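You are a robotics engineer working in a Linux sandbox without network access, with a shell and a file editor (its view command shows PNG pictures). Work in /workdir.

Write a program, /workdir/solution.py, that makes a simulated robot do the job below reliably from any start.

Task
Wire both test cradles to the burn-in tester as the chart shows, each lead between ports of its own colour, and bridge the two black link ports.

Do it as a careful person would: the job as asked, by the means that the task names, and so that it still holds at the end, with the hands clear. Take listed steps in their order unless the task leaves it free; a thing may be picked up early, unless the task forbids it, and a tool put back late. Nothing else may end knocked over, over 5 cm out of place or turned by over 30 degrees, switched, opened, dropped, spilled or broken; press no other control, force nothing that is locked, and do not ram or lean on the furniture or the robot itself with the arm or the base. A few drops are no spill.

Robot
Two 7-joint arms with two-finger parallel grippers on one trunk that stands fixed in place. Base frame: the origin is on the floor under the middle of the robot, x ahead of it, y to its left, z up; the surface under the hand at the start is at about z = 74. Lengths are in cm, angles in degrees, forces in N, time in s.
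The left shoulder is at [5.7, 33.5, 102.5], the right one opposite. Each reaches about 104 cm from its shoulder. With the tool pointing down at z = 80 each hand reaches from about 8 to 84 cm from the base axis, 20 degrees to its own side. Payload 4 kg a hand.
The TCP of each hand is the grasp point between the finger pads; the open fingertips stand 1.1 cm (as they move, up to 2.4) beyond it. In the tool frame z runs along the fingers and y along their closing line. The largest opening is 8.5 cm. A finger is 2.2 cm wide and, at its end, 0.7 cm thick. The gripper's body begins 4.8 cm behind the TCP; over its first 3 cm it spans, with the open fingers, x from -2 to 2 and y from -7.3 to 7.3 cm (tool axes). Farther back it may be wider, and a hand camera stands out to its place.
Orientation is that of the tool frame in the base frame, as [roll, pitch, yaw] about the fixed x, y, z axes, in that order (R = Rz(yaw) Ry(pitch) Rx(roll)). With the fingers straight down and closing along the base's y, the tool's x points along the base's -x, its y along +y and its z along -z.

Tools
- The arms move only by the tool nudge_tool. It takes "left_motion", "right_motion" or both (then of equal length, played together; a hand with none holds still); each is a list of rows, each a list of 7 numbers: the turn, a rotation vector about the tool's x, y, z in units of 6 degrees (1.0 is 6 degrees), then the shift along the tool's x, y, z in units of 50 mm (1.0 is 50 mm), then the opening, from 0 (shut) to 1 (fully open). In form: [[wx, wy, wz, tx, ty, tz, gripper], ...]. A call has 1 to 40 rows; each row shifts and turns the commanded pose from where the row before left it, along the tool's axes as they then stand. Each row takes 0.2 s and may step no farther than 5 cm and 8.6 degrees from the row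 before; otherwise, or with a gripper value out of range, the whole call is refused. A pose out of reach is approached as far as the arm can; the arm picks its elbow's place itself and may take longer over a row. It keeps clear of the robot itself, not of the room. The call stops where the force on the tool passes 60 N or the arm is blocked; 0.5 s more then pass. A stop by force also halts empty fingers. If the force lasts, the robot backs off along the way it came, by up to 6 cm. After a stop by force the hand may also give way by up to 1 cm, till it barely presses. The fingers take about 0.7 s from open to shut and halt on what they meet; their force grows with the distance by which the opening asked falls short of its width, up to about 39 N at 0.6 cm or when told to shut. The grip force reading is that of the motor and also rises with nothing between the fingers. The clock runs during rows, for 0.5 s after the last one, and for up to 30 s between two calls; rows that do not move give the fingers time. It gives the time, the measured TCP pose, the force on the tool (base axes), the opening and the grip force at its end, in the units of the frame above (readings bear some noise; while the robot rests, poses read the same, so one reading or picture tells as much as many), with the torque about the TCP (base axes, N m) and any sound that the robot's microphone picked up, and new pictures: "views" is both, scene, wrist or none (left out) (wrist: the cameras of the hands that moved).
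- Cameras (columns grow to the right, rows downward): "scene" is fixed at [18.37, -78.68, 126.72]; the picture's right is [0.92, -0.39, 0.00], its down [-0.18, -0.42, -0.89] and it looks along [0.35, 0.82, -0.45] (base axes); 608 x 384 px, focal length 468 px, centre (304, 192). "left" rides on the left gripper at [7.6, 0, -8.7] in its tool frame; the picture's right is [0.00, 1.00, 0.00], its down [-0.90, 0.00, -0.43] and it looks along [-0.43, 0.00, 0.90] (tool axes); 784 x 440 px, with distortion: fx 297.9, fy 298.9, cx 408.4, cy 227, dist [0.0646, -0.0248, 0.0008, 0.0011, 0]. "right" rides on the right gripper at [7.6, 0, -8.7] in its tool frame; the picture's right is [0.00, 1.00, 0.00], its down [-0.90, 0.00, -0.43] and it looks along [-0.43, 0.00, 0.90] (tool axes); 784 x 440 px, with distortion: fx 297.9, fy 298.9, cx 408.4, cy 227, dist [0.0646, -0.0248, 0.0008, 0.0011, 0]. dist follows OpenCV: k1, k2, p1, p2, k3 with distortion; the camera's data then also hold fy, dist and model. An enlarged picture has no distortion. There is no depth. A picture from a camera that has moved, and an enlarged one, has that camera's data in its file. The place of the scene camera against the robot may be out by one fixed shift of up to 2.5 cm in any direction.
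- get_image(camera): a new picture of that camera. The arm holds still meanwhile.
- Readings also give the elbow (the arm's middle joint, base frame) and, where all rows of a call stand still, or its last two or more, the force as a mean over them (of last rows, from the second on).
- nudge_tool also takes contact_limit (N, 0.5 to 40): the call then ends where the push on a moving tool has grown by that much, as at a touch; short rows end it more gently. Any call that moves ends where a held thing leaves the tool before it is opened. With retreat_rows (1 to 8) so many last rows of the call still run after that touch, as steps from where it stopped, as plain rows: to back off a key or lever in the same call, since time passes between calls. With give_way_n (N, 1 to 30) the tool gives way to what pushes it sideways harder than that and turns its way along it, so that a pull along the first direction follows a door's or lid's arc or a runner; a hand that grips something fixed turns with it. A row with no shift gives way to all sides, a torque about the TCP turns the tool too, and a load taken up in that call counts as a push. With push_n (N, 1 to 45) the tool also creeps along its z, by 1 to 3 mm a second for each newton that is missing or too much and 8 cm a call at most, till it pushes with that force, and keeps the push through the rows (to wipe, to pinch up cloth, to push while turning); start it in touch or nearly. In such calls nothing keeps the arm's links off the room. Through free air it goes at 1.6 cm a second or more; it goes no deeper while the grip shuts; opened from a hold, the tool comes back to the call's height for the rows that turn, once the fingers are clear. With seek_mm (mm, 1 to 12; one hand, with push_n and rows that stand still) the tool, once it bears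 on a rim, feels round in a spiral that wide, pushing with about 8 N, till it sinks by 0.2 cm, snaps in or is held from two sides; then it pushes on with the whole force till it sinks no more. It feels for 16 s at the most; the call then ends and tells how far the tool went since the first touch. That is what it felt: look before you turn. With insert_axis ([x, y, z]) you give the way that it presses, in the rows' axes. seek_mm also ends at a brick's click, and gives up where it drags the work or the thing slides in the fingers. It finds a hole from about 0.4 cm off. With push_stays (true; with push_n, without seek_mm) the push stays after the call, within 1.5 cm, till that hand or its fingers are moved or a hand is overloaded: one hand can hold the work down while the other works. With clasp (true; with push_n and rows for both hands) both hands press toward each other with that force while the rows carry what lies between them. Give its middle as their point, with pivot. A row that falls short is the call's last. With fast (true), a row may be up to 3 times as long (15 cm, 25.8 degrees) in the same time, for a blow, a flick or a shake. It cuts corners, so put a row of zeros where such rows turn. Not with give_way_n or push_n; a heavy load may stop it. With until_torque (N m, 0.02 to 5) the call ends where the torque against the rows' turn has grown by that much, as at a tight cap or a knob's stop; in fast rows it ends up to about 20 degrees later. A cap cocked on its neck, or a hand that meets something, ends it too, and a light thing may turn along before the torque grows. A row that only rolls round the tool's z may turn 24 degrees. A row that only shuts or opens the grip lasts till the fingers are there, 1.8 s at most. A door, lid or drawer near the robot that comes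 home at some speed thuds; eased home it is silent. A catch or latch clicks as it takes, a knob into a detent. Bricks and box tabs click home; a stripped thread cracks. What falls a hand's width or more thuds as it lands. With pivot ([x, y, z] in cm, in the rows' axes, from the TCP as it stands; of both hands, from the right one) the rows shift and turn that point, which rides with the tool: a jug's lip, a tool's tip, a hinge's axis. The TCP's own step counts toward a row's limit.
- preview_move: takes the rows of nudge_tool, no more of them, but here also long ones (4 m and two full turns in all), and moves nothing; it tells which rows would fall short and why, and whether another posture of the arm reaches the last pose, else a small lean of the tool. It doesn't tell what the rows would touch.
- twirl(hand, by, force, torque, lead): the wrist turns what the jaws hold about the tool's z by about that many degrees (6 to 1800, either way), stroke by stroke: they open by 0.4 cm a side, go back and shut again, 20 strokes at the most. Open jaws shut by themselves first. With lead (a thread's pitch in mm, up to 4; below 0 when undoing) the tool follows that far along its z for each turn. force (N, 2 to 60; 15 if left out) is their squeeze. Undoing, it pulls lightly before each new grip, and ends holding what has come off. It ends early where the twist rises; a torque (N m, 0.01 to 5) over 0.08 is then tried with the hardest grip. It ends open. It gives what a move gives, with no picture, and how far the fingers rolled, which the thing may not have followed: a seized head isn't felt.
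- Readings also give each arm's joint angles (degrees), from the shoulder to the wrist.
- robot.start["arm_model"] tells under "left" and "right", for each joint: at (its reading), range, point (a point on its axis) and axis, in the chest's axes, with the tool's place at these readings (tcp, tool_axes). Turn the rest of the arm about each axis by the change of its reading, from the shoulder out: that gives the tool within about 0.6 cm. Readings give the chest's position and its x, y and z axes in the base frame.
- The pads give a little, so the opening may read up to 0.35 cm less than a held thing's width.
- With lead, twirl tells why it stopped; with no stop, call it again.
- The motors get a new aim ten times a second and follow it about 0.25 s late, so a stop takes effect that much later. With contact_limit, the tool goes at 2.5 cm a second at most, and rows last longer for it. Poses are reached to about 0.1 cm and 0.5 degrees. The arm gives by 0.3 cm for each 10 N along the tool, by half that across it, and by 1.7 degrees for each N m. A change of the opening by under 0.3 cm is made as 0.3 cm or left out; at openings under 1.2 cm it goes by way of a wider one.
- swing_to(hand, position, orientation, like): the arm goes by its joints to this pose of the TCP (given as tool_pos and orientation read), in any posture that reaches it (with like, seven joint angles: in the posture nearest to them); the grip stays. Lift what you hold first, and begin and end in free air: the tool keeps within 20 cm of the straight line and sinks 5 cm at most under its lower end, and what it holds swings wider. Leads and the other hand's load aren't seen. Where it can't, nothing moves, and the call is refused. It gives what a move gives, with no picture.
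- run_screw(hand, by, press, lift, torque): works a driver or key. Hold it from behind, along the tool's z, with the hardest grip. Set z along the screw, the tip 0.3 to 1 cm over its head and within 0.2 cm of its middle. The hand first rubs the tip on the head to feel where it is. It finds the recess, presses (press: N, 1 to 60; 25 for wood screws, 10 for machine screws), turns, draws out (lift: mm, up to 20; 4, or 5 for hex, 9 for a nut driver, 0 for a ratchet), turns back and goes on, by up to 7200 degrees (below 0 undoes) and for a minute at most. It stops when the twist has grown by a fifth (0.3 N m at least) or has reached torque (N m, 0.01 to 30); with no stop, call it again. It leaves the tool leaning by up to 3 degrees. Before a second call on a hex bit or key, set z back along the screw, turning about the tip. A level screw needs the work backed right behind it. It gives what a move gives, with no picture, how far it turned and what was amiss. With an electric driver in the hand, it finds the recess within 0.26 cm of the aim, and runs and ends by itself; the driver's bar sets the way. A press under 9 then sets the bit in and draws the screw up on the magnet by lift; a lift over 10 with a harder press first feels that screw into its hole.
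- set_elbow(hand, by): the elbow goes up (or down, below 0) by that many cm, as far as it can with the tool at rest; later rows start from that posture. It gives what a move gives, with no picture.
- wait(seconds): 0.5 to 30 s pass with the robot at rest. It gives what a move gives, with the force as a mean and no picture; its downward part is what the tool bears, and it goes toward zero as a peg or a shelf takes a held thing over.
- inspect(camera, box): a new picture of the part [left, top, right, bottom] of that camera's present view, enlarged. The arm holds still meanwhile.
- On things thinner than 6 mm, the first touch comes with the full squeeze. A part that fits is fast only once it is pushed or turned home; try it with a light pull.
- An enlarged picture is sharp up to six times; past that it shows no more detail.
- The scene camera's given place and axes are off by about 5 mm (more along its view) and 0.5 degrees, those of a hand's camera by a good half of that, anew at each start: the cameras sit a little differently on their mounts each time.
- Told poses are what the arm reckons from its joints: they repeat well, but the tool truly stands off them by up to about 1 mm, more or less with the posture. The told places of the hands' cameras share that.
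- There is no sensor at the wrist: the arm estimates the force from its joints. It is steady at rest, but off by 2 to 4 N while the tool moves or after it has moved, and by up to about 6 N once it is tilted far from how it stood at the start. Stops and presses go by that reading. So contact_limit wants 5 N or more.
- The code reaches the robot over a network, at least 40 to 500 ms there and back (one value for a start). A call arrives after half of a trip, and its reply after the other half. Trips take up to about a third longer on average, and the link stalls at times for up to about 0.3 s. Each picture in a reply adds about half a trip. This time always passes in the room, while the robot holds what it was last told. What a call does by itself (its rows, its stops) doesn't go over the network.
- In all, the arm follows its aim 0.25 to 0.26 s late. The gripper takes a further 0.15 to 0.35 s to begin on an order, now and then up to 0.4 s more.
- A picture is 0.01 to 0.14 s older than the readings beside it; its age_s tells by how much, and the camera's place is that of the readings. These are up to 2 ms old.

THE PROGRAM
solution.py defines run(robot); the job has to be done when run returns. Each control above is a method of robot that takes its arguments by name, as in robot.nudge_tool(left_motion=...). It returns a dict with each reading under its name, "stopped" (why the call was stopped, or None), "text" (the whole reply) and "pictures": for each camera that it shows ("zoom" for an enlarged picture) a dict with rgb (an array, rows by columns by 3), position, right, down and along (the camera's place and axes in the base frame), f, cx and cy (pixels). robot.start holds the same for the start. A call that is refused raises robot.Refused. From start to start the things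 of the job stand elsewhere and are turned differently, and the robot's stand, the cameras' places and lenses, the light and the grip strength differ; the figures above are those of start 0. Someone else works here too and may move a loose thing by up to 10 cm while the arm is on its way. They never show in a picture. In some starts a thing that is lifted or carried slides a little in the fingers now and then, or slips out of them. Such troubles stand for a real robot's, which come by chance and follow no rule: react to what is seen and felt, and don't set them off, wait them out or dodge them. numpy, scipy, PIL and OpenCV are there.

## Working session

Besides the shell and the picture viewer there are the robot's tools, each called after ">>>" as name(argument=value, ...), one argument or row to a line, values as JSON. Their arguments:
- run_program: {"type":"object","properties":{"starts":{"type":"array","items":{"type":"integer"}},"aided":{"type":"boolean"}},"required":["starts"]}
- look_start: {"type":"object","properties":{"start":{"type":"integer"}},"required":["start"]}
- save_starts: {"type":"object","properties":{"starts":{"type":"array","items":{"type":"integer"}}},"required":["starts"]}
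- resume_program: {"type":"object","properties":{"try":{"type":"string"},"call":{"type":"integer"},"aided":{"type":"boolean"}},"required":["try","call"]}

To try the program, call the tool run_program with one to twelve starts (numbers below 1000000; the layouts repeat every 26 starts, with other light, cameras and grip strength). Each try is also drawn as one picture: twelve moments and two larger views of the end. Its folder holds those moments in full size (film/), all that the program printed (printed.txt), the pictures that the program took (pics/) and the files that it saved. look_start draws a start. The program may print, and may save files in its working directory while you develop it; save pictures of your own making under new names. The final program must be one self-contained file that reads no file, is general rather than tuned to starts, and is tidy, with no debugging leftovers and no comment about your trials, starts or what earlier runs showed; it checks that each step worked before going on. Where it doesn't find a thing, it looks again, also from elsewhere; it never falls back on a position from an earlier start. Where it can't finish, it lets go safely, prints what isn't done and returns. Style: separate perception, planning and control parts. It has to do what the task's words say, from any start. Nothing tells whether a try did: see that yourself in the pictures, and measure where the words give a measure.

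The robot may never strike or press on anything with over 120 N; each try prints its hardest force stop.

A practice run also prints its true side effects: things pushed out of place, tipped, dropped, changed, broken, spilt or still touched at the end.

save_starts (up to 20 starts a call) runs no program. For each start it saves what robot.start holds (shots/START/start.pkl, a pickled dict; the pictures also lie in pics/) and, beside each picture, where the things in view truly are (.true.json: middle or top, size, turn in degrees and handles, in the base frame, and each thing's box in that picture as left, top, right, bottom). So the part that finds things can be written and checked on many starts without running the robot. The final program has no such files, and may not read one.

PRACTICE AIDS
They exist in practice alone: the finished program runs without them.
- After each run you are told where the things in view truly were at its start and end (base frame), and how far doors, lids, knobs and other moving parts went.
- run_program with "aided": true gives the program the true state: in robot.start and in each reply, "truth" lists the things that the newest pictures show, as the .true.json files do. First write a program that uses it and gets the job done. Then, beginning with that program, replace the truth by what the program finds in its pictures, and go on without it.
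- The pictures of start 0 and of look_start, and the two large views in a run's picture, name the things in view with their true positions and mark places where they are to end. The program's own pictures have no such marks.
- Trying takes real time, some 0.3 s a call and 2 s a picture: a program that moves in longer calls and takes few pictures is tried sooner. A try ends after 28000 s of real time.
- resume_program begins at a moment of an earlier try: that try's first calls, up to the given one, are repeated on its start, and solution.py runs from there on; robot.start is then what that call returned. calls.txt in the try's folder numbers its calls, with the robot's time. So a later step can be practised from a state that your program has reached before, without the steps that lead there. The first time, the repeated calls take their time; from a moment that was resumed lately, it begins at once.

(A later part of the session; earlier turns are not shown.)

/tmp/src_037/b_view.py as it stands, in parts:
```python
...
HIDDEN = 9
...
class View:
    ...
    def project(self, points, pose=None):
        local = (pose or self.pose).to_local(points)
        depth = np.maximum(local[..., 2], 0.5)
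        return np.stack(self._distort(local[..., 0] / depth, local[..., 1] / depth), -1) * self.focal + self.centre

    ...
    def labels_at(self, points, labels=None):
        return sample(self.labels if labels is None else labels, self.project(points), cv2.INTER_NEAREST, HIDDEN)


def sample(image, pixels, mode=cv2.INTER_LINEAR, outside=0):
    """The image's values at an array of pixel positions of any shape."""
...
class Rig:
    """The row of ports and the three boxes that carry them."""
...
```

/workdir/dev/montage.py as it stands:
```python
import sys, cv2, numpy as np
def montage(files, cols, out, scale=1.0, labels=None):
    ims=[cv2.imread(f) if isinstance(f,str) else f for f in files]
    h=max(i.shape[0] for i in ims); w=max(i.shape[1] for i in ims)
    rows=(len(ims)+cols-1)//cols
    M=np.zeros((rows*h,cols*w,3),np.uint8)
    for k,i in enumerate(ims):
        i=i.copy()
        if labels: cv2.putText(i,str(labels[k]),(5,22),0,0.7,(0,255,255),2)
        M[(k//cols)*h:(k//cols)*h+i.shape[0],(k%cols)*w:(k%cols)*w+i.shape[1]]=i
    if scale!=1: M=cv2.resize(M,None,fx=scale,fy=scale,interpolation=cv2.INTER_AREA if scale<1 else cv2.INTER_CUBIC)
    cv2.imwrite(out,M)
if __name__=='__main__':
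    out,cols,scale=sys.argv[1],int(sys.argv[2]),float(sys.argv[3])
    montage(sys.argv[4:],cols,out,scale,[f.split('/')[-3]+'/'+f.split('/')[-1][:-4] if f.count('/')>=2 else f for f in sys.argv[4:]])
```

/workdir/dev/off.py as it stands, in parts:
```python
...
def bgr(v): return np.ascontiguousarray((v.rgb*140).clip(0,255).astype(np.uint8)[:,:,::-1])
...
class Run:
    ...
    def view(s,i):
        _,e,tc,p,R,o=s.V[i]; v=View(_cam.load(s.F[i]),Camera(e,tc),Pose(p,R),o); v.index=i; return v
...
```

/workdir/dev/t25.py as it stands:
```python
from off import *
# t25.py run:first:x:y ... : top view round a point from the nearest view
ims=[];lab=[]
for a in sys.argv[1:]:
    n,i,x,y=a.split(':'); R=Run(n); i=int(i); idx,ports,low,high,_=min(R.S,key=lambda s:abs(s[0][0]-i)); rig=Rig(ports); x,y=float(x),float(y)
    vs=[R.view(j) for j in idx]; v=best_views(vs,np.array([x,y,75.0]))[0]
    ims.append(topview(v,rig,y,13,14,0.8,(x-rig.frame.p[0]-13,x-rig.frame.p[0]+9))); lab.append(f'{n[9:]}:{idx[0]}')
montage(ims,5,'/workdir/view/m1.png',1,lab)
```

View /workdir/view/m1.png

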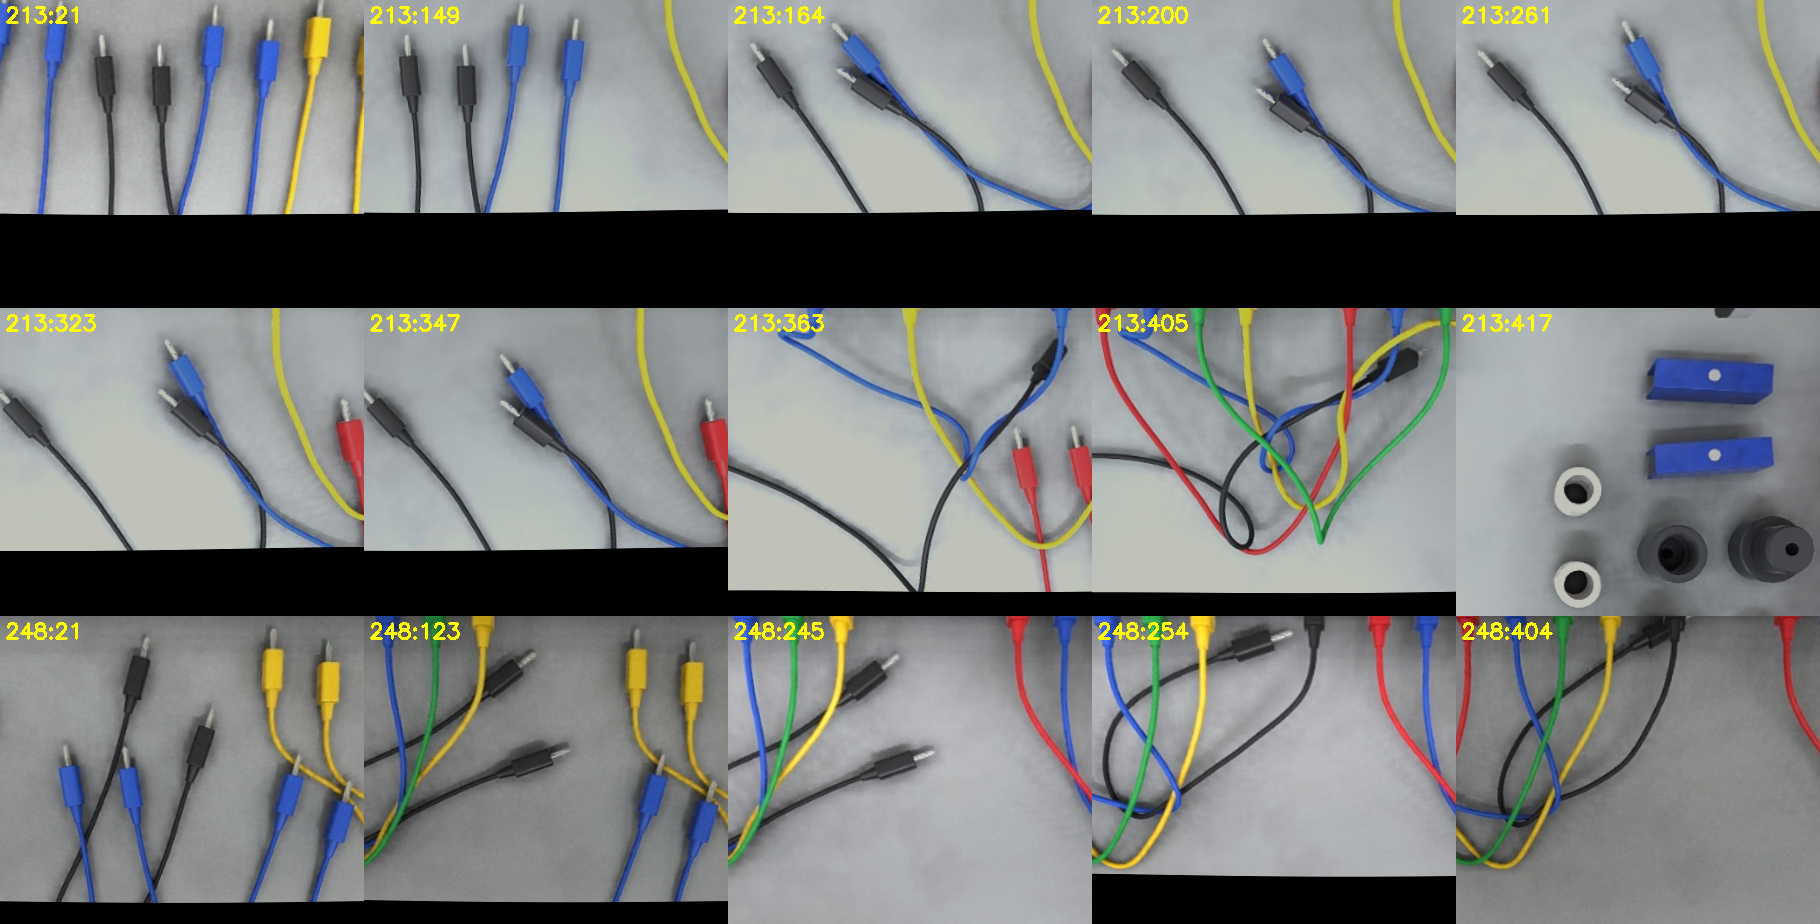

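```bash
cd /workdir/dev; cat > t41.py <<'EOF'
from off import *
seen={}
for d in sorted(glob.glob('/workdir/runs/02[56]*')+glob.glob('/workdir/runs/03[067]*'),reverse=True):
    L=int(d.split('start')[-1])%26
    if L in seen: continue
    R=Run(d.split('/')[-1]); idx,ports,*_=R.S[0]; rig=Rig(ports); vs=[R.view(j) for j in idx]
    out=None
    for v in sorted(vs,key=lambda v:-np.linalg.norm(v.pose.p[:2]-rig.frame.p[:2]-[-24,-2])):
        res=11; xs=rig.frame.p[0]+np.arange(-3,-38,-1/res); ys=rig.frame.p[1]+np.arange(12,-12,-1/res); X,Y=np.meshgrid(xs,ys,indexing='ij'); P=np.stack([X,Y,np.full_like(X,rig.table+.3)],-1)
        im=sample(bgr(v),v.project(P)); ok=v.labels_at(P)!=HIDDEN
        out=im.copy() if out is None else np.where(ok[...,None],im,out)
    seen[L]=np.ascontiguousarray(out)
montage([seen[L] for L in sorted(seen)],7,'/workdir/view/m1.png',1,[str(L) for L in sorted(seen)])
EOF
python t41.py
```

```text
(no output)
```

View /workdir/view/m1.png

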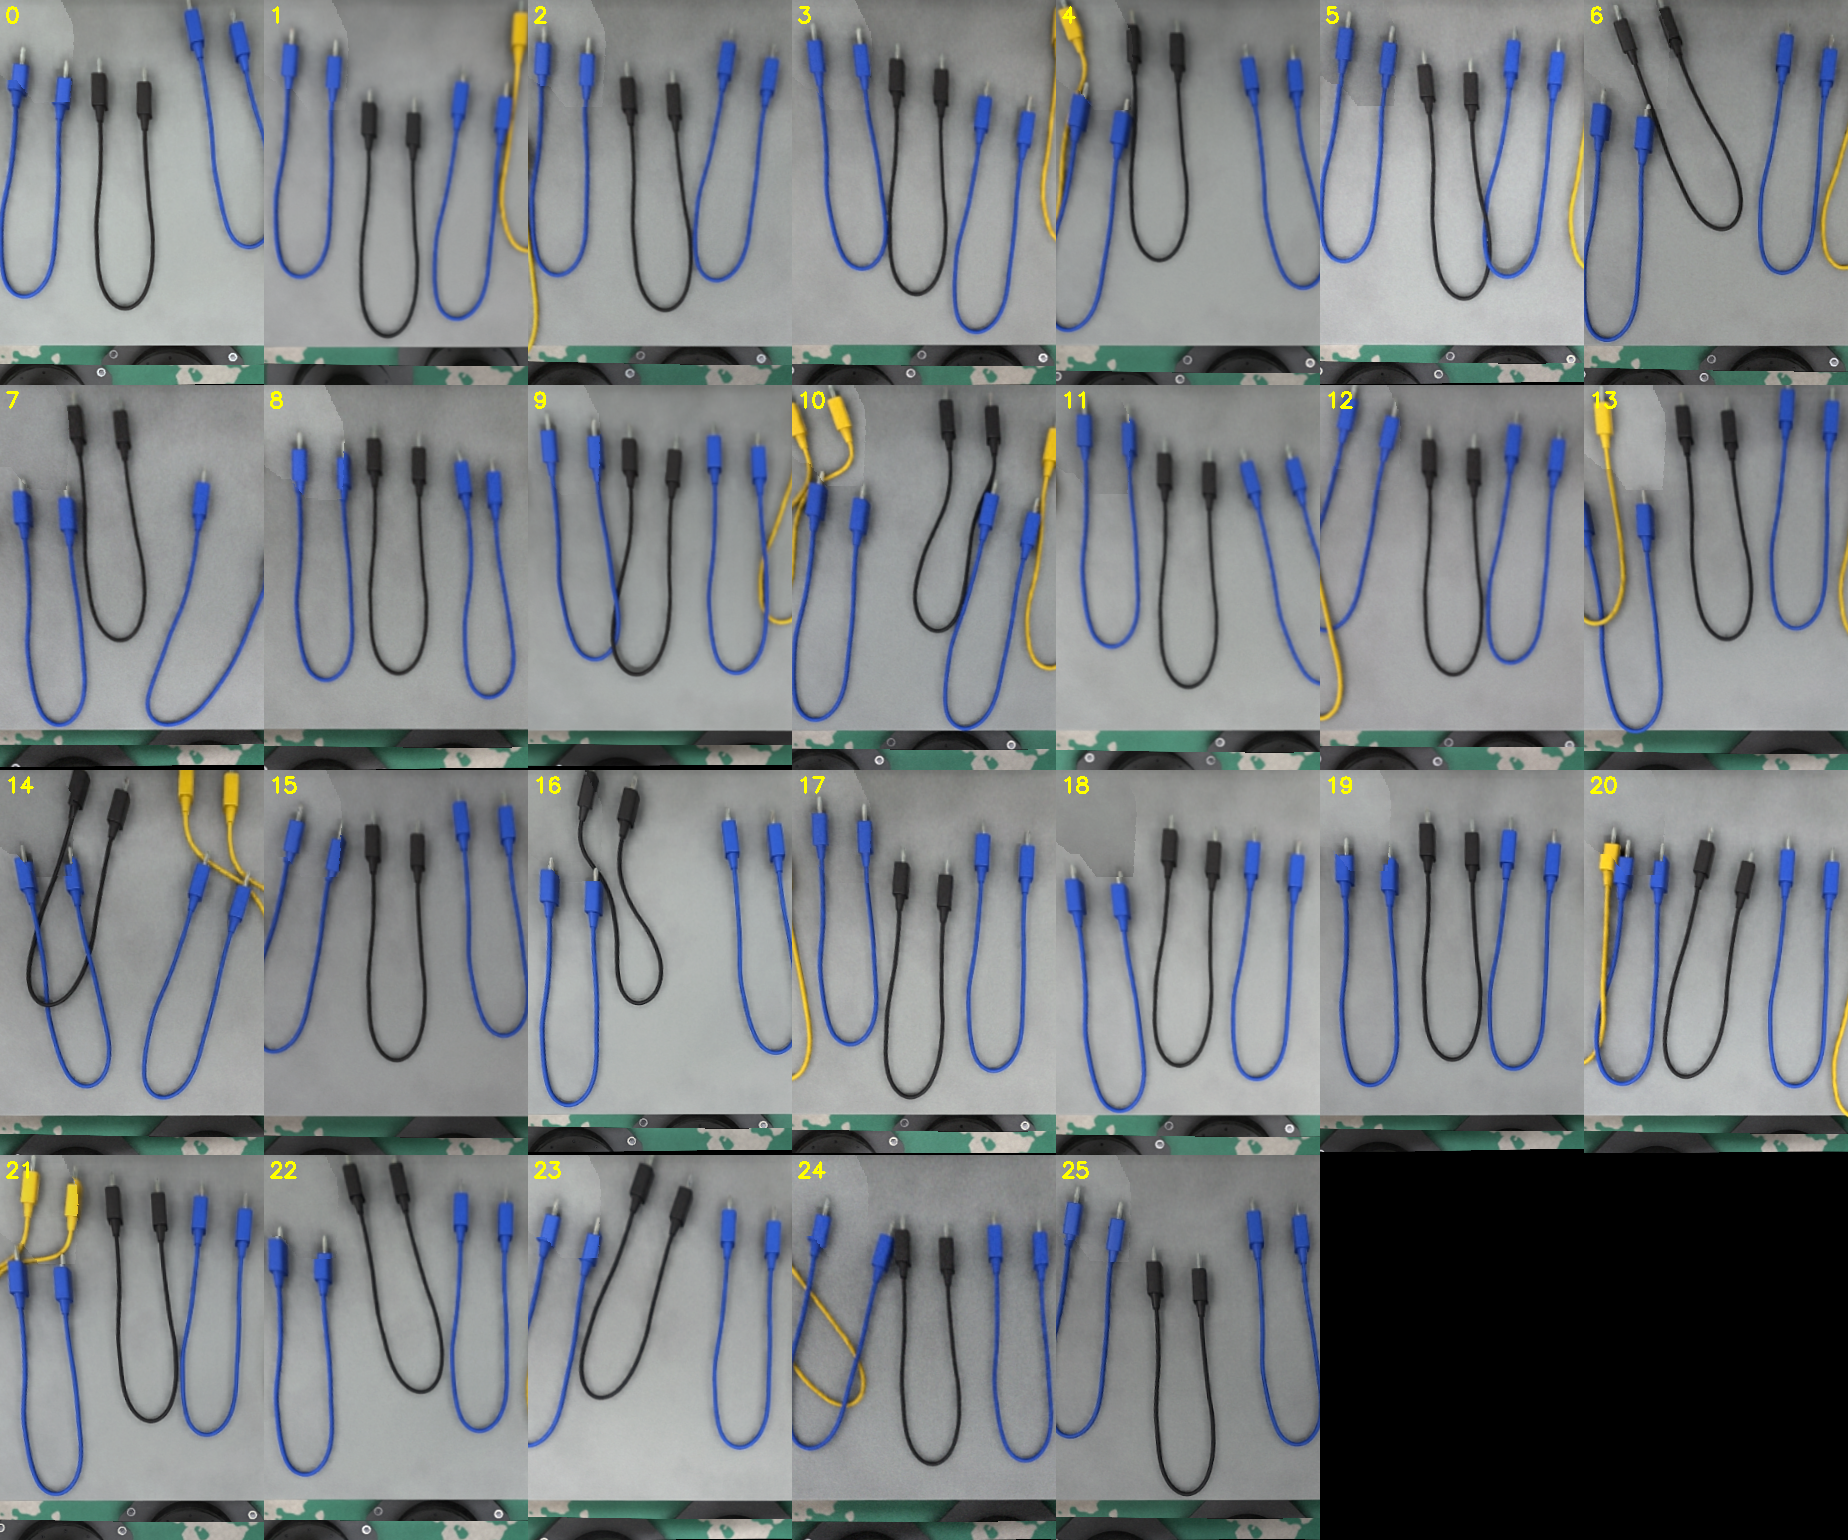

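```bash
cd /workdir/dev; for r in 213 248 192; do grep -E "^SCENE" ../runs/037_start$r/log.txt | python -c "
import sys,re
for l in sys.stdin:
    P=[m[0] for m in re.finditer(r'bla\((\S+?),(\S+?),(\S+?)\|[^)]*\)',l) if abs(float(m[2]))>30]
    if P: print(l.split()[1],*P,end='; ')
" | cut -c1-700; echo; done; python - <<'EOF'
import glob,re,collections
C=collections.Counter()
for d in sorted(glob.glob('/workdir/runs/03[67]*')):
    for l in open(d+'/log.txt'):
        if l.startswith('SCENE'):
            for m in re.finditer(r'(\w{3})\((\S+?),(\S+?),(\S+?)\|(\S+) q([\d.]+)( single)?\)',l):
                if abs(float(m[3]))>38 and m[1]!='gre' and float(m[6])<0.8: C[(d[-3:],m[1],round(float(m[2])/4)*4,round(float(m[3])/4)*4)]+=1
print(C)
EOF
python t25.py 037_start213:537:68:42 037_start213:612:55:42 037_start248:385:66:46 037_start213:441:61:-46 037_start213:890:56:-16; n=$(grep -n "passed its limit" ../runs/037_start213/log.txt | head -1 | cut -d: -f1); sed -n "$((n-3)),$((n))p" ../runs/037_start213/log.txt | cut -c1-420
```

```text
280 bla(60.8,-49.0,0.5|95 q0.59); 417 bla(60.8,-49.0,0.7|94 q0.57); 441 bla(59.7,-46.2,0.7|-25 q0.51); 468 bla(59.8,-46.5,0.5|-18 q0.61); 481 bla(60.8,-47.6,0.4|98 q0.55); 500 bla(60.8,-49.3,1.0|92 q0.62); 543 bla(72.0,41.5,0.4|0 q0.44); 568 bla(70.6,41.5,0.5|0 q0.37); 593 bla(70.6,41.5,0.4|174 q0.36); 618 bla(53.2,41.9,-0.2|1 q0.44); 668 bla(52.1,41.5,0.3|0 q0.41); 

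261 bla(65.8,-42.5,0.6|94 q0.61); 391 bla(69.3,46.6,0.4|0 q0.57); 


Counter({('213', 'bla', 60, -48): 6, ('213', 'blu', 64, -48): 4, ('213', 'bla', 72, 40): 3, ('213', 'bla', 52, 40): 2, ('196', 'blu', 64, -44): 1, ('248', 'bla', 64, -44): 1, ('248', 'bla', 68, 48): 1})
   mv r t 1083.2 4 {} [52.13, -1.14, 87.44] [-180.0, -0.2, -169.9] F [-0.7, -0.7, -0.5] w 0.0 j7 130.1 []
   mv r t 1087.6 10 {'contact_limit': 9.0} [52.23, -0.99, 77.88] [-179.9, 0.1, -170.0] F [-0.2, 0.0, 0.3] w 0.0 j7 125.5 []
   mv r t 1088.8 2 {'contact_limit': 9.0} [52.24, -1.1, 77.75] [-179.9, 0.2, -169.5] F [0.8, 0.4, -0.1] w 0.0 j7 125.9 []
   mv r t 1091.2 20 {'push_n': 8, 'contact_limit': 18.0} [52.08, -1.09, 77.68] [179.9, 0.6, -175.7] F [-1.3, -0.2, 1.3] w 0.0 j7 119.8 ['stops so far: 1, the hardest at 60 N', 'stopped in row 9 (right hand): the force on the tool passed its limit at 60 N (the readings are from after the stop); the commanded pose is now the measured one']
```

View /workdir/view/m1.png

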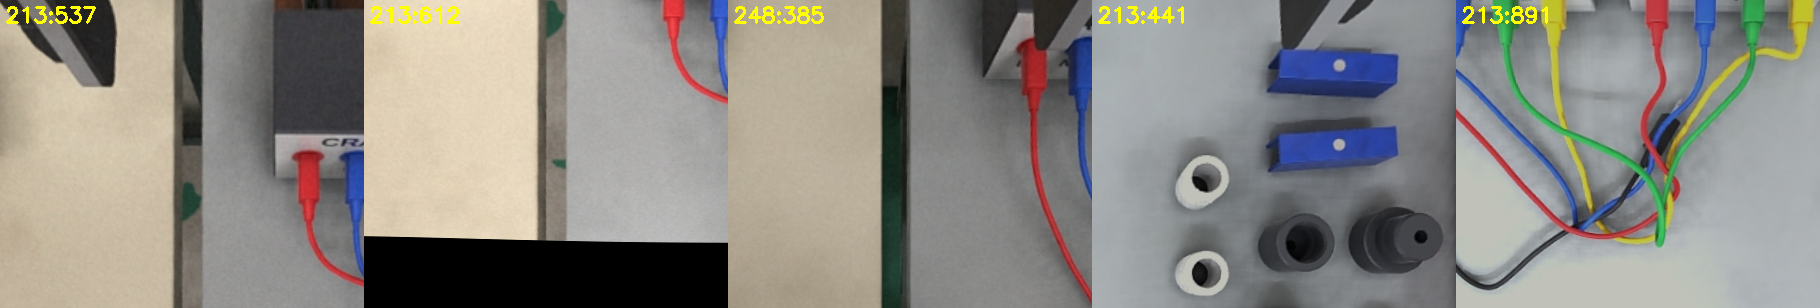

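```bash
cd /workdir; wc -l src/*.py; cat dev/build.sh; cat src/a_model.py
```

```text
  161 src/a_model.py
  241 src/b_view.py
  371 src/c_leads.py
  514 src/d_plan.py
  109 src/e_arm.py
  413 src/f_job.py
 1809 total
#!/bin/bash
cd /workdir
if [ "$1" = final ]; then cat src/*.py | grep -v '^ *LOG(' > solution.py; else cat src/*.py dev/hooks.py $1 > solution.py; fi
python -c "compile(open('/workdir/solution.py').read(),'s','exec')"
"""Wire two test cradles to a burn-in tester and bridge its link ports.

Parts of this file:
  models      what the plugs, the ports and the gripper look like
  perception  camera calibration, port map, loose plugs, cords, obstacles
  planning    which plug to take next, how to reach it and where to put it
  control     arm motion, picking, plugging in, and the job itself

Lengths are in cm, angles in degrees, forces in N.
"""
import contextlib
import itertools
from dataclasses import dataclass, field

import cv2
import numpy as np
from scipy import ndimage
from scipy.optimize import least_squares
from scipy.spatial import cKDTree
from scipy.spatial.transform import Rotation

# ======================================================================
# Models
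# ======================================================================

UP = np.array([0.0, 0.0, 1.0])
SIDE = {"left": 1.0, "right": -1.0}

RED, BLUE, GREEN, YELLOW, BLACK = range(1, 6)
COLOUR_NAME = {RED: "red", BLUE: "blue", GREEN: "green", YELLOW: "yellow", BLACK: "black"}
HUE_RANGE = {RED: (342, 376), BLUE: (208, 242), GREEN: (112, 152), YELLOW: (38, 62)}

# The ports from left to right, and the pairs of them that the chart joins.
CHANNEL = (RED, BLUE, GREEN, YELLOW)
PORT_COLOUR = CHANNEL * 2 + (BLACK, BLACK) + CHANNEL * 2
PORT_PANEL = ("cradle A",) * 4 + ("tester",) * 10 + ("cradle B",) * 4
CRADLE_PAIRS, LINK = [(k, k + 4) for k in (0, 1, 2, 3, 10, 11, 12, 13)], (8, 9)
CHART = CRADLE_PAIRS + [LINK]
MATE = {a: b for pair in CHART for a, b in (pair, pair[::-1])}
PANEL_HEIGHT = {"cradle A": 7.6, "tester": 9.2, "cradle B": 7.6}
PANEL_BORDER, PANEL_DEPTH = 2.6, 15.0
NOMINAL_TABLE = 74.0
PORT_HEIGHT = 4.22
PORT_PITCH = 3.0
HOLE_RADIUS, RING_RADIUS, DISC_RADIUS = 0.24, 0.33, 1.0

# A plug's frame: origin in the middle of its body, x toward the pin.
BODY_HALF_LENGTH, BODY_HALF_WIDTH, BODY_ROUNDING = 1.4, 0.65, 0.2
EDGEWISE_WIDTH = 1.42
PIN_TIP, PIN_RADIUS = 3.0, 0.2
SLEEVE_END, SLEEVE_RADII = -2.5, (0.45, 0.3)
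CORD_RADIUS, CORD_LENGTH = 0.2, 38.0

# How far the wrist turns the tool inward from straight ahead; the rest of the circle lies outward.
INWARD_LIMIT = 80.0
FULL_OPENING = 8.5
PAD_HALF_LENGTH = 1.1
# Height over the fingertips, reach beyond the pad's face, half width of the finger.
FINGER_PROFILE = np.array([
    (0.0, 0.8, 1.1), (0.55, 0.8, 1.1), (0.7, 1.25, 1.1), (3.2, 1.55, 1.35), (3.7, 1.7, 1.95),
    (4.4, 3.1, 1.95), (5.1, 3.3, 1.95), (8.7, 5.9, 2.0), (10.5, 5.9, 3.9)])


class Pose:
    """A rigid frame given by its origin p and the columns of R."""

    def __init__(self, p, R):
        self.p, self.R = np.array(p, float), np.array(R, float)

    def __matmul__(self, other):
        return Pose(self.to_world(other.p), self.R @ other.R)

    def inverse(self):
        return Pose(-self.p @ self.R, self.R.T)

    def to_world(self, points):
        return np.asarray(points, float) @ self.R.T + self.p

    def to_local(self, points):
        return (np.asarray(points, float) - self.p) @ self.R

    def shifted(self, by):
        return Pose(self.p + by, self.R)

    def nudged(self, change):
        """The frame after a shift and a turn (six numbers) along its own axes."""
        return self @ Pose(change[:3], Rotation.from_rotvec(change[3:], degrees=True).as_matrix())

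    @property
    def yaw(self):
        """Heading of a plug's x, or of the side that a tool's camera looks to."""
        return np.degrees(np.arctan2(-self.R[0, 1], self.R[1, 1]))


def turn(axis, degrees):
    return Rotation.from_euler(axis, degrees, degrees=True).as_matrix()


def wrap(degrees):
    return (degrees + 180.0) % 360.0 - 180.0


def unit(v):
    return v / np.maximum(np.linalg.norm(v, axis=-1, keepdims=True), 1e-9)


def soften(misses):
    """Residuals for a least-squares fit in which stray matches count for little."""
    return misses / (1 + misses ** 2) ** 0.3


def fingers_down(yaw=0.0, tilt=0.0, roll=0.0):
    """Tool axes with the fingers pointing down, then tilted forward."""
    return turn("z", yaw) @ turn("x", roll) @ turn("y", -tilt) @ np.diag([-1.0, 1.0, -1.0])


def fingertip_reach(opening):
    """How far the fingertips stand beyond the TCP."""
    return np.sqrt(5.75 ** 2 - (opening / 2 - 0.57) ** 2) - 3.33


def finger_solids(opening):
    """Corner points of convex solids that enclose the fingers, in the tool frame."""
    tip, pad = fingertip_reach(opening), opening / 2
    sections = [
        [(tip, pad, pad + 0.8, 1.1), (tip - 3.8, pad, pad + 0.8, 1.1)],
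        [(tip - 0.6, pad + 0.5, pad + 1.3, 0.8), (tip - 3.8, pad + 0.5, pad + 1.8, 1.2)],
        [(tip - 3.7, pad + 0.1, pad + 3.0, 1.9), (-7.0, 0.6, 7.3, 2.0)]]
    return [np.array([(sx * half, side * y, z) for z, inner, outer, half in section
                      for y in (inner, outer) for sx in (-1, 1)])
            for section in sections for side in (-1, 1)]


def in_gripper(points, tool, opening, margin):
    """Which points the hand, with the gap between its fingers, meets on its way along z to this pose."""
    x, y, z = tool.to_local(points).T
    height = fingertip_reach(opening) - z
    reach, half_width = (np.interp(height, FINGER_PROFILE[:, 0], FINGER_PROFILE[:, k]) for k in (1, 2))
    fingers = (height > -margin) & (abs(x) < half_width + margin) & (abs(y) < opening / 2 + reach + margin)
    camera = (z < -5.5) & (x > 0) & (x < 11) & (abs(y) < 4)
    return fingers | camera


def plug_solids():
    """Surface points of the plug's body and of its cord sleeve, both convex."""
    angles = np.radians(np.arange(0, 360, 15) + 7.5)
    circle = np.column_stack([np.cos(angles), np.sin(angles)])
    section = np.sign(circle) * (BODY_HALF_WIDTH - BODY_ROUNDING) + BODY_ROUNDING * circle

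    def ring(x, outline):
        return np.column_stack([np.full(len(outline), x), outline])

    body = [ring(s * x, section * k) for s in (-1, 1)
            for x, k in ((BODY_HALF_LENGTH, 0.92), (BODY_HALF_LENGTH - 0.06, 1.0))]
    sleeve = [ring(-BODY_HALF_LENGTH, SLEEVE_RADII[0] * circle), ring(SLEEVE_END, SLEEVE_RADII[1] * circle)]
    return np.vstack(body), np.vstack(sleeve)


PLUG_BODY, PLUG_SLEEVE = plug_solids()
```

```bash
cd /workdir; cat src/c_leads.py
```

```text
# ======================================================================
# Perception: plugs and cords
# ======================================================================

VOXEL = 0.2
# How far a fit may move a plug along and about its own axes.
LYING_SPREAD = np.array([0.6, 0.6, 0.3, 2.0, 8.0, 15.0])
READY_SPREAD = np.array([0.5, 0.5, 0.02, 0.5, 1.0, 10.0])
HELD_SPREAD = np.array([0.3, 0.15, 0.15, 0.5, 3.0, 1.0])


@dataclass(eq=False)
class Plug:
    colour: int
    pose: Pose
    port: int = None
    quality: float = 1.0
    partner: "Plug" = None
    cord: np.ndarray = None

    @property
    def anchor(self):
        """The port in which the lead's other plug sticks, if it does."""
        return None if self.partner is None else self.partner.port


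@dataclass
class Scene:
    """What one survey shows: the plugs, loose or seated, and points along all the cords."""
    plugs: list
    cords: np.ndarray

    @property
    def loose(self):
        return [plug for plug in self.plugs if plug.port is None]

    @property
    def seated(self):
        return {plug.port: plug for plug in self.plugs if plug.port is not None}


def grid_points(low, high, step):
    ticks = [np.arange(a, b, step, dtype=np.float32) for a, b in zip(low, high)]
    return np.stack(np.meshgrid(*ticks, indexing="ij"), -1).reshape(-1, 3)


def carve(views, label_maps, points):
    """Keep the points that no view shows as empty, with each view's label for them."""
    labels = np.zeros((len(points), 0), np.uint8)
    for view, label_map in zip(views, label_maps):
        seen = view.labels_at(points, label_map)
        points, labels = points[seen > 0], np.column_stack([labels, seen])[seen > 0]
    return points, labels


def by_colour(points, labels, share):
    """Sort carved points by the colours that at least this share of the views gives them."""
    needed = np.maximum(2, share * (labels != HIDDEN).sum(1))
    return {colour: points[(labels == colour).sum(1) >= needed] for colour in COLOUR_NAME}


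def cord_cores(voxels):
    """The middle of each upright run of voxels."""
    starts = np.flatnonzero(np.linalg.norm(np.diff(voxels, axis=0, prepend=np.zeros((1, 3))), axis=1) > 1.1 * VOXEL)
    return (voxels[starts] + voxels[np.append(starts[1:], len(voxels))[:len(starts)] - 1]) / 2


def find_clutter(views, rig, low, high):
    """The points filled by things that stand on the table and are neither leads nor boxes."""
    maps = []
    for view in views:
        _, saturation, value = cv2.split(cv2.GaussianBlur(view.hsv, (0, 0), 0.8))
        edges = cv2.morphologyEx(value, cv2.MORPH_GRADIENT, np.ones((3, 3), np.uint8)) > 0.09 * view.brightness
        odd = (edges | (saturation > 0.25) | (value > 1.3 * view.brightness)).astype(np.uint8)
        odd[cv2.dilate(view.labels, np.ones((7, 7), np.uint8)) > 0] = 0
        for operation, size in ((cv2.MORPH_CLOSE, 17), (cv2.MORPH_TOPHAT, 55), (cv2.MORPH_OPEN, 15)):
            odd = cv2.morphologyEx(odd, operation, cv2.getStructuringElement(cv2.MORPH_ELLIPSE, (size, size)))
        maps.append(np.where(odd > 0, 1, np.where(view.labels > 0, HIDDEN, 0)).astype(np.uint8))
    points, labels = carve(views, maps, grid_points([*low[:2], rig.table + 1.5], high, 2 * VOXEL))
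    return points[((labels == 1).sum(1) >= 3) & ~rig.in_boxes(points, 2.0)]


def plug_outline(view, pose):
    """Points of the plug's frame along its outline in this view, and their outward normals."""
    hulls = []
    for solid in (PLUG_BODY, PLUG_SLEEVE):
        pixels = view.project(pose.to_world(solid)).astype(np.float32)
        order = cv2.convexHull(pixels, returnPoints=False).ravel()
        hulls.append((solid[np.append(order, order[0])], pixels[np.append(order, order[0])]))
    points, normals = [], []
    for (corners, pixels), (_, other), count in zip(hulls, hulls[::-1], (56, 24)):
        run = np.append(0, np.cumsum(np.linalg.norm(np.diff(pixels, axis=0), axis=1)))
        marks = (np.arange(count) + 0.5) * run[-1] / count
        side = np.searchsorted(run, marks) - 1
        share = ((marks - run[side]) / (run[side + 1] - run[side]))[:, None]
        along = pixels[side + 1] - pixels[side]
        spots = corners[side] + share * (corners[side + 1] - corners[side])
        free = np.array([cv2.pointPolygonTest(other, tuple(map(float, q)), False) < 0
                         for q in pixels[side] + share * along])
        free &= (abs(spots[:, 0]) < BODY_HALF_LENGTH - 0.1) | (abs(spots[:, 1]) > CORD_RADIUS + 0.05)
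        points.append(spots[free])
        normals.append(unit(along[free, ::-1] * [1, -1]))
    return np.vstack(points), np.vstack(normals)


def match_edges(view, colour, pose, reach):
    """Pair the plug's outline with the edges of its colour that lie within reach.

    Returns the outline points, their normals, the edge pixels, the picture's
    scale in pixels a cm, and how many outline points were in plain view.
    """
    points, normals = plug_outline(view, pose)
    pixels = view.project(pose.to_world(points))
    scale = view.focal[0] / view.pose.to_local(pose.p)[2]
    step = max(0.5, scale / 50)
    offsets = step * np.arange(-round(reach * scale / step) - 3, round(reach * scale / step) + 4)
    lines = pixels[:, None] + offsets[:, None] * normals[:, None]
    profile = sample(view.strength(colour), lines)
    fall = np.pad(profile[:, :-4] - profile[:, 4:], ((0, 0), (2, 2)))
    peak = (fall * np.exp(-0.5 * (offsets / (reach * scale)) ** 2)).argmax(1)
    weight = np.maximum(fall, 0) ** 2 * (abs(np.arange(len(offsets)) - peak[:, None]) <= 3) + 1e-12
    edges = pixels + normals * ((weight * offsets).sum(1) / weight.sum(1))[:, None]
    inside, outside = (sample(view.labels, pixels + normals * scale * k, cv2.INTER_NEAREST, HIDDEN)
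                       for k in (-0.15, 0.15))
    plain = np.isin(inside, (0, colour, BLACK)) & (outside != HIDDEN)
    good = plain & (fall[np.arange(len(fall)), peak] > 0.15)
    return points[good], normals[good], edges[good], scale, plain.sum()


def fit_plug(views, colour, guess, spread, reaches=(0.5, 0.3, 0.2)):
    """Refine a plug's pose on its outline in the views; spread says how far each axis may move.

    Returns the pose and the share of the visible outline that it explains.
    """
    def misses(x):
        pose = guess.nudged(x[:6])
        return np.concatenate([((view.project(pose.to_world(points)) - edges) * normals).sum(1) / scale + x[6]
                               for view, (points, normals, edges, scale, _) in zip(views, matches)])

    def residuals(x):
        return np.concatenate([0.5 * soften(misses(x) / 0.05), x / np.append(spread, 0.02)])

    best = np.zeros(7)
    for reach in reaches:
        matches = [match_edges(view, colour, guess.nudged(best[:6]), reach) for view in views]
        best = least_squares(residuals, best, x_scale=np.append(spread, 0.02), max_nfev=8).x
    visible = sum(match[-1] for match in matches)
    return guess.nudged(best[:6]), (abs(misses(best)) < 0.1).sum() / max(visible, 20 * len(views))


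def best_views(views, point):
    """The nearest views in which a point is not hidden."""
    return sorted(views, key=lambda view: (view.labels_at(point) == HIDDEN, np.linalg.norm(view.pose.p - point)))[:4]


def plug_template():
    """Probe points round a lying plug, weighted up where it is and down where it is not."""
    groups = [(np.arange(-1.2, 1.3, 0.4), (-0.5, 0, 0.5), 1.0), ((-1.8, -2.2, -2.6), (0,), 0.3),
              ((1.9, 2.3), (-0.5, 0, 0.5), -0.4), ((-2.0, -2.4), (-0.8, 0.8), -0.2), ((-1, 0, 1), (-1.1, 1.1), -0.25)]
    probes = np.array([(x, y, 0, weight / len(xs) / len(ys)) for xs, ys, weight in groups for x in xs for y in ys])
    return probes[:, :3], probes[:, 3]


def fit_lying_plug(views, colour, guess):
    """Fit a loose plug near the guess; if it fits poorly, it may point the other way."""
    views = best_views(views, guess.p)
    fits = [fit_plug(views, colour, guess, LYING_SPREAD)]
    if fits[0][1] < 0.85:
        fits.append(fit_plug(views, colour, guess.nudged([0, 0, 0, 0, 0, 180]), LYING_SPREAD))
    return max(fits, key=lambda fit: fit[1])


def plug_candidates(voxels):
    """The places in some voxels where a plug may lie, each with its likeliest heading and its merit."""
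    origin = voxels.min(0) - [4, 4, 0]
    cells = np.round((voxels - origin) / VOXEL).astype(int)
    filled = np.zeros(cells.max(0) + [21, 21, 1], np.uint8)
    filled[tuple(cells.T)] = 1
    thick = np.argwhere(ndimage.uniform_filter(filled.astype(np.float32), (5, 5, 1)) > 0.8)
    thick = thick[thick[:, 2] % 2 == 0]
    probes, weights = plug_template()
    yaws = np.arange(-180, 180, 10)
    scores = np.zeros((len(thick), len(yaws)))
    for k, yaw in enumerate(yaws):
        spots = thick[:, None] + np.round(probes @ turn("z", yaw).T / VOXEL).astype(int)
        scores[:, k] = filled[spots[..., 0], spots[..., 1], spots[..., 2]] @ weights
    return origin + VOXEL * thick, yaws[scores.argmax(1)], scores.max(1) - 0.015 * thick[:, 2]


def find_loose_plugs(views, colour, voxels, known, table, doubt):
    """Further plugs of one colour that lie on the table or on other leads; with more doubt, weaker signs will do."""
    def strike_out(pose, size):
        merit[(abs(pose.to_local(centres)) < size).all(1)] = 0

    def is_new(pose):
        return all(np.linalg.norm(pose.p - plug.pose.p) > (1.0 if plug.port is None else 2.0) for plug in known + found)

    voxels = voxels[(voxels[:, 2] > table + 0.6) & (voxels[:, 2] < table + 2.2 + 0.6 * doubt)]
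    if len(voxels) < 50:
        return []
    centres, yaws, merit = plug_candidates(voxels)
    found = []
    for plug in known:
        strike_out(plug.pose, [2.2, 0.9, 2.5])
    while merit.max(initial=0) > 0.75 - 0.06 * doubt:
        best = merit.argmax()
        guess = Pose(centres[best], turn("z", yaws[best]))
        pose, quality = fit_lying_plug(views, colour, guess)
        if quality > 0.55 - 0.04 * doubt - 0.3 * max(merit[best] - 1, 0) and is_new(pose):
            found.append(Plug(colour, pose, quality=quality))
            strike_out(pose, [2.2, 0.9, 4.0])
        strike_out(guess, [1.0, 0.6, 4.0])
    return sorted(found, key=lambda plug: -plug.quality)


def outline_contrast(view, colour, pose, shifts):
    """For each shift along the plug's axes, how well the outline of its rear half lies on edges of its colour."""
    points, normals = plug_outline(view, pose)
    rear = points[:, 0] < 0
    weights = np.where(abs(points[rear, 0] + BODY_HALF_LENGTH) < 0.07, 3.0, 1.0)
    pixels = view.project(pose.to_world(points[rear] + shifts[:, None]))
    outward = normals[rear] * view.focal[0] / view.pose.to_local(pose.p)[2]
    strength = view.strength(colour)
    steps = sum(sample(strength, pixels - gap * outward) - sample(strength, pixels + gap * outward)
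                for gap in (0.05, 0.12, 0.25))
    return (steps * (sample(view.labels, pixels, cv2.INTER_NEAREST, HIDDEN) != HIDDEN)) @ weights


def fit_seated_plug(views, rig, port):
    """The plug that sticks in this port, be it home or not; each view may be a little off to the side."""
    seat, colour = rig.seat(port), PORT_COLOUR[port]
    asides = np.outer(np.arange(-0.7, 0.71, 0.05), [0, 1, 0])
    outs = np.outer(np.arange(-0.3, 1.7, 0.02), [-1, 0, 0])
    contrast = 0
    for view in views:
        aside = asides[outline_contrast(view, colour, seat, asides).argmax()]
        contrast += outline_contrast(view, colour, seat, outs + aside)
    return Plug(colour, Pose(seat.to_world(outs[contrast.argmax()]), seat.R), port)


def find_seated_plugs(views, colour, voxels, rig):
    ports = [port for port, own in enumerate(PORT_COLOUR) if own == colour
             and (abs(rig.seat(port).to_local(voxels) + [0.7, 0, 0]) < [0.6, 0.5, 0.5]).all(1).sum() > 50]
    return [fit_seated_plug(best_views(views, rig.seat(port).p), rig, port) for port in ports]


def fit_held_plug(view, colour, held):
    """A plug's pose in the tool's frame, also after it has slid between the pads, and the quality of that fit.

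    A plug that was taken by its edges is fitted so; its pose is given without that roll.
    """
    edgewise = view.opening > EDGEWISE_WIDTH
    roll = np.array([0, 0, 0, 45.0 * edgewise, 0, 0])
    spread = np.maximum(HELD_SPREAD, edgewise * np.array([0, 0, 0, 3, 3, 3]))
    pose, quality = fit_plug([view], colour, (view.tool @ held).nudged(roll), spread)
    if quality < 0.55:
        for ahead, down, pitch in itertools.product((-0.6, 0.0, 0.6), (0.0, 0.5), (-16.0, 0.0, 16.0)):
            guess = (view.tool @ held).nudged([ahead, 0, -down, 0, pitch, 0]).nudged(roll)
            other, share = fit_plug([view], colour, guess, spread * [1, 1, 2, 1, 3, 1])
            if share > max(quality, 0.3) + 0.08:
                pose, quality = other, share - 0.08
    pose = view.tool.inverse() @ pose
    left = unit(np.cross(pose.R[:, 0], [0, 0, 1]))
    return Pose(pose.p, np.column_stack([pose.R[:, 0], left, np.cross(pose.R[:, 0], left)])), quality


def cord_on_pin(view, colour, held):
    """Whether another lead's cord hangs over the front of the plug in the hand."""
    line = [(x, 0, BODY_HALF_WIDTH) for x in np.arange(0.6, BODY_HALF_LENGTH - 0.1, 0.05)]
    line += [(x, 0, PIN_RADIUS) for x in np.arange(BODY_HALF_LENGTH + 0.5, PIN_TIP - 0.2, 0.05)]
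    labels = view.labels_at((view.tool @ held).to_world(line))
    return np.isin(labels, [other for other in CHANNEL if other != colour]).sum() >= 4


def trace_cord(plug, others, tree):
    """Follow a plug's cord, seen from above, by a beam search.

    Returns the cost of arriving at each of the other plugs, and the first stretch of the cord.
    """
    step, bends = 0.5, np.radians([-36, -18, -7, 0, 7, 18, 36])
    ends = [(other.pose.to_world([SLEEVE_END, 0, 0])[:2], unit(other.pose.R[:2, 0])) for other in others]
    tips = plug.pose.to_world([SLEEVE_END, 0, 0])[None, :2]
    headings, costs = np.array([np.arctan2(-plug.pose.R[1, 0], -plug.pose.R[0, 0])]), np.zeros(1)
    arrival, beginnings = np.full(len(others), np.inf), tips[:, None]
    for count in range(1, round(1.1 * CORD_LENGTH / step)):
        parent, bend = np.repeat(np.arange(len(costs)), len(bends)), np.tile(bends, len(costs))
        headings = headings[parent] + bend
        ways = np.column_stack([np.cos(headings), np.sin(headings)])
        tips = tips[parent] + step * ways
        off_cord = np.clip(tree.query(tips, distance_upper_bound=0.7)[0] - 0.15, 0, 0.5)
        costs = costs[parent] + 2 * off_cord + 2 * bend ** 2
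        order = costs.argsort()
        states = np.column_stack([tips / 0.3, headings / 0.25]).round()[order] @ [1e8, 1e4, 1]
        keep = order[np.sort(np.unique(states, return_index=True)[1])[:500]]
        tips, headings, costs, ways = tips[keep], headings[keep], costs[keep], ways[keep]
        if count * step <= 14:
            beginnings = np.concatenate([beginnings[parent[keep]], tips[:, None]], axis=1)
        if count * step > 0.6 * CORD_LENGTH:
            for k, (end, way) in enumerate(ends):
                total = costs + 3 * np.linalg.norm(tips - end, axis=1) + 4 * (1 - ways @ way)
                arrival[k] = min(arrival[k], total.min())
    return arrival, beginnings[0]


def pair_plugs(plugs, voxels, rig):
    """Find out which plugs of one colour share a cord, leaving out the leads that are in at both ends.

    Where cords cross or touch, well-seen plugs on the same side of the bench are the likelier pair.
    Where a cord cannot be followed, the plugs that are left over on one side belong together.
    """
    def closeness(a, b):
        apart = np.linalg.norm(plugs[a].pose.p - plugs[b].pose.p)
        return np.clip(2 - apart / 6, 0, 1) * (plugs[a].port is None and plugs[b].port is None)

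    def mismatch(a, b):
        straddle = np.clip(-offsets[a] * offsets[b] / 40, 0, 1) * (plugs[a].colour != BLACK)
        vagueness = sum(max(0.8 - plugs[k].quality, 0) for k in (a, b))
        return min(costs[a, b], 19 + costs[a, b] / 20) + 12 * straddle + 15 * vagueness - 1.5 * closeness(a, b)

    used = {plug.port for plug in plugs}
    plugs = [plug for plug in plugs if plug.port is None or MATE[plug.port] not in used]
    if len(plugs) < 2:
        return
    tree = cKDTree(voxels[(np.diff(voxels[:, :2], axis=0, prepend=0) != 0).any(1), :2])
    costs = np.zeros((len(plugs),) * 2)
    for k, plug in enumerate(plugs):
        costs[k], plug.cord = trace_cord(plug, plugs, tree)
    costs = np.minimum(costs, costs.T)
    offsets = [rig.frame.to_local(plug.pose.p)[1] for plug in plugs]
    for a, b in sorted(itertools.combinations(range(len(plugs)), 2), key=lambda pair: mismatch(*pair)):
        one_side = offsets[a] * offsets[b] > 0 and abs(offsets[a] - offsets[b]) < 30
        plausible = mismatch(a, b) < 18 or plugs[a].colour == BLACK or one_side or closeness(a, b) == 1
        if plausible and plugs[a].partner is None and plugs[b].partner is None:
            plugs[a].partner, plugs[b].partner = plugs[b], plugs[a]


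def carve_leads(views, rig, low, high):
    """The points between two corners of the bench that leads may fill, with each view's label for them."""
    maps = [np.where(view.labels > 0, view.labels, cv2.dilate(view.labels, np.ones((3, 3), np.uint8)))
            for view in views]
    boxes = [rig.frame.to_world(list(itertools.product(*zip(*corners)))) for corners in rig.boxes()]
    masked = [np.where(view.silhouette(boxes, grow=3), HIDDEN, label_map) for view, label_map in zip(views, maps)]
    points = grid_points(low, high, VOXEL)
    beside = rig.depth(points) < -0.5
    parts = carve(views, maps, points[~beside]), carve(views, masked, points[beside])
    points, labels = map(np.vstack, zip(*parts))
    clear = ~rig.in_boxes(points, 0.5)
    return points[clear], labels[clear]


def find_plugs(views, colour, voxels, glimpses, rig, doubt):
    """The plugs of one colour. Glimpses are points that other leads cover in most of the views."""
    plugs = find_seated_plugs(views, colour, voxels, rig)
    for evidence in (voxels, glimpses):
        plugs += find_loose_plugs(views, colour, evidence, plugs, rig.table, doubt)
    plugs = plugs[:PORT_COLOUR.count(colour)]
    pair_plugs(plugs, voxels, rig)
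    return plugs


def read_scene(views, rig, low, high, doubt):
    """Find the plugs and cords between two corners of the bench."""
    points, labels = carve_leads(views, rig, low, high)
    voxels, glimpses = by_colour(points, labels, 0.6), by_colour(points, labels, 0.3)
    plugs = [plug for colour in COLOUR_NAME
             for plug in find_plugs(views, colour, voxels[colour], glimpses[colour], rig, doubt)]
    solids = [plug.pose.to_world(solid) for plug in plugs for solid in (PLUG_BODY, PLUG_SLEEVE)]
    for k, view in enumerate(views):
        labels[view.labels_at(points, view.silhouette(solids, grow=3).astype(np.uint8)) > 0, k] = HIDDEN
    return Scene(plugs, np.vstack([cord_cores(voxels) for voxels in by_colour(points, labels, 0.6).values()]))
```

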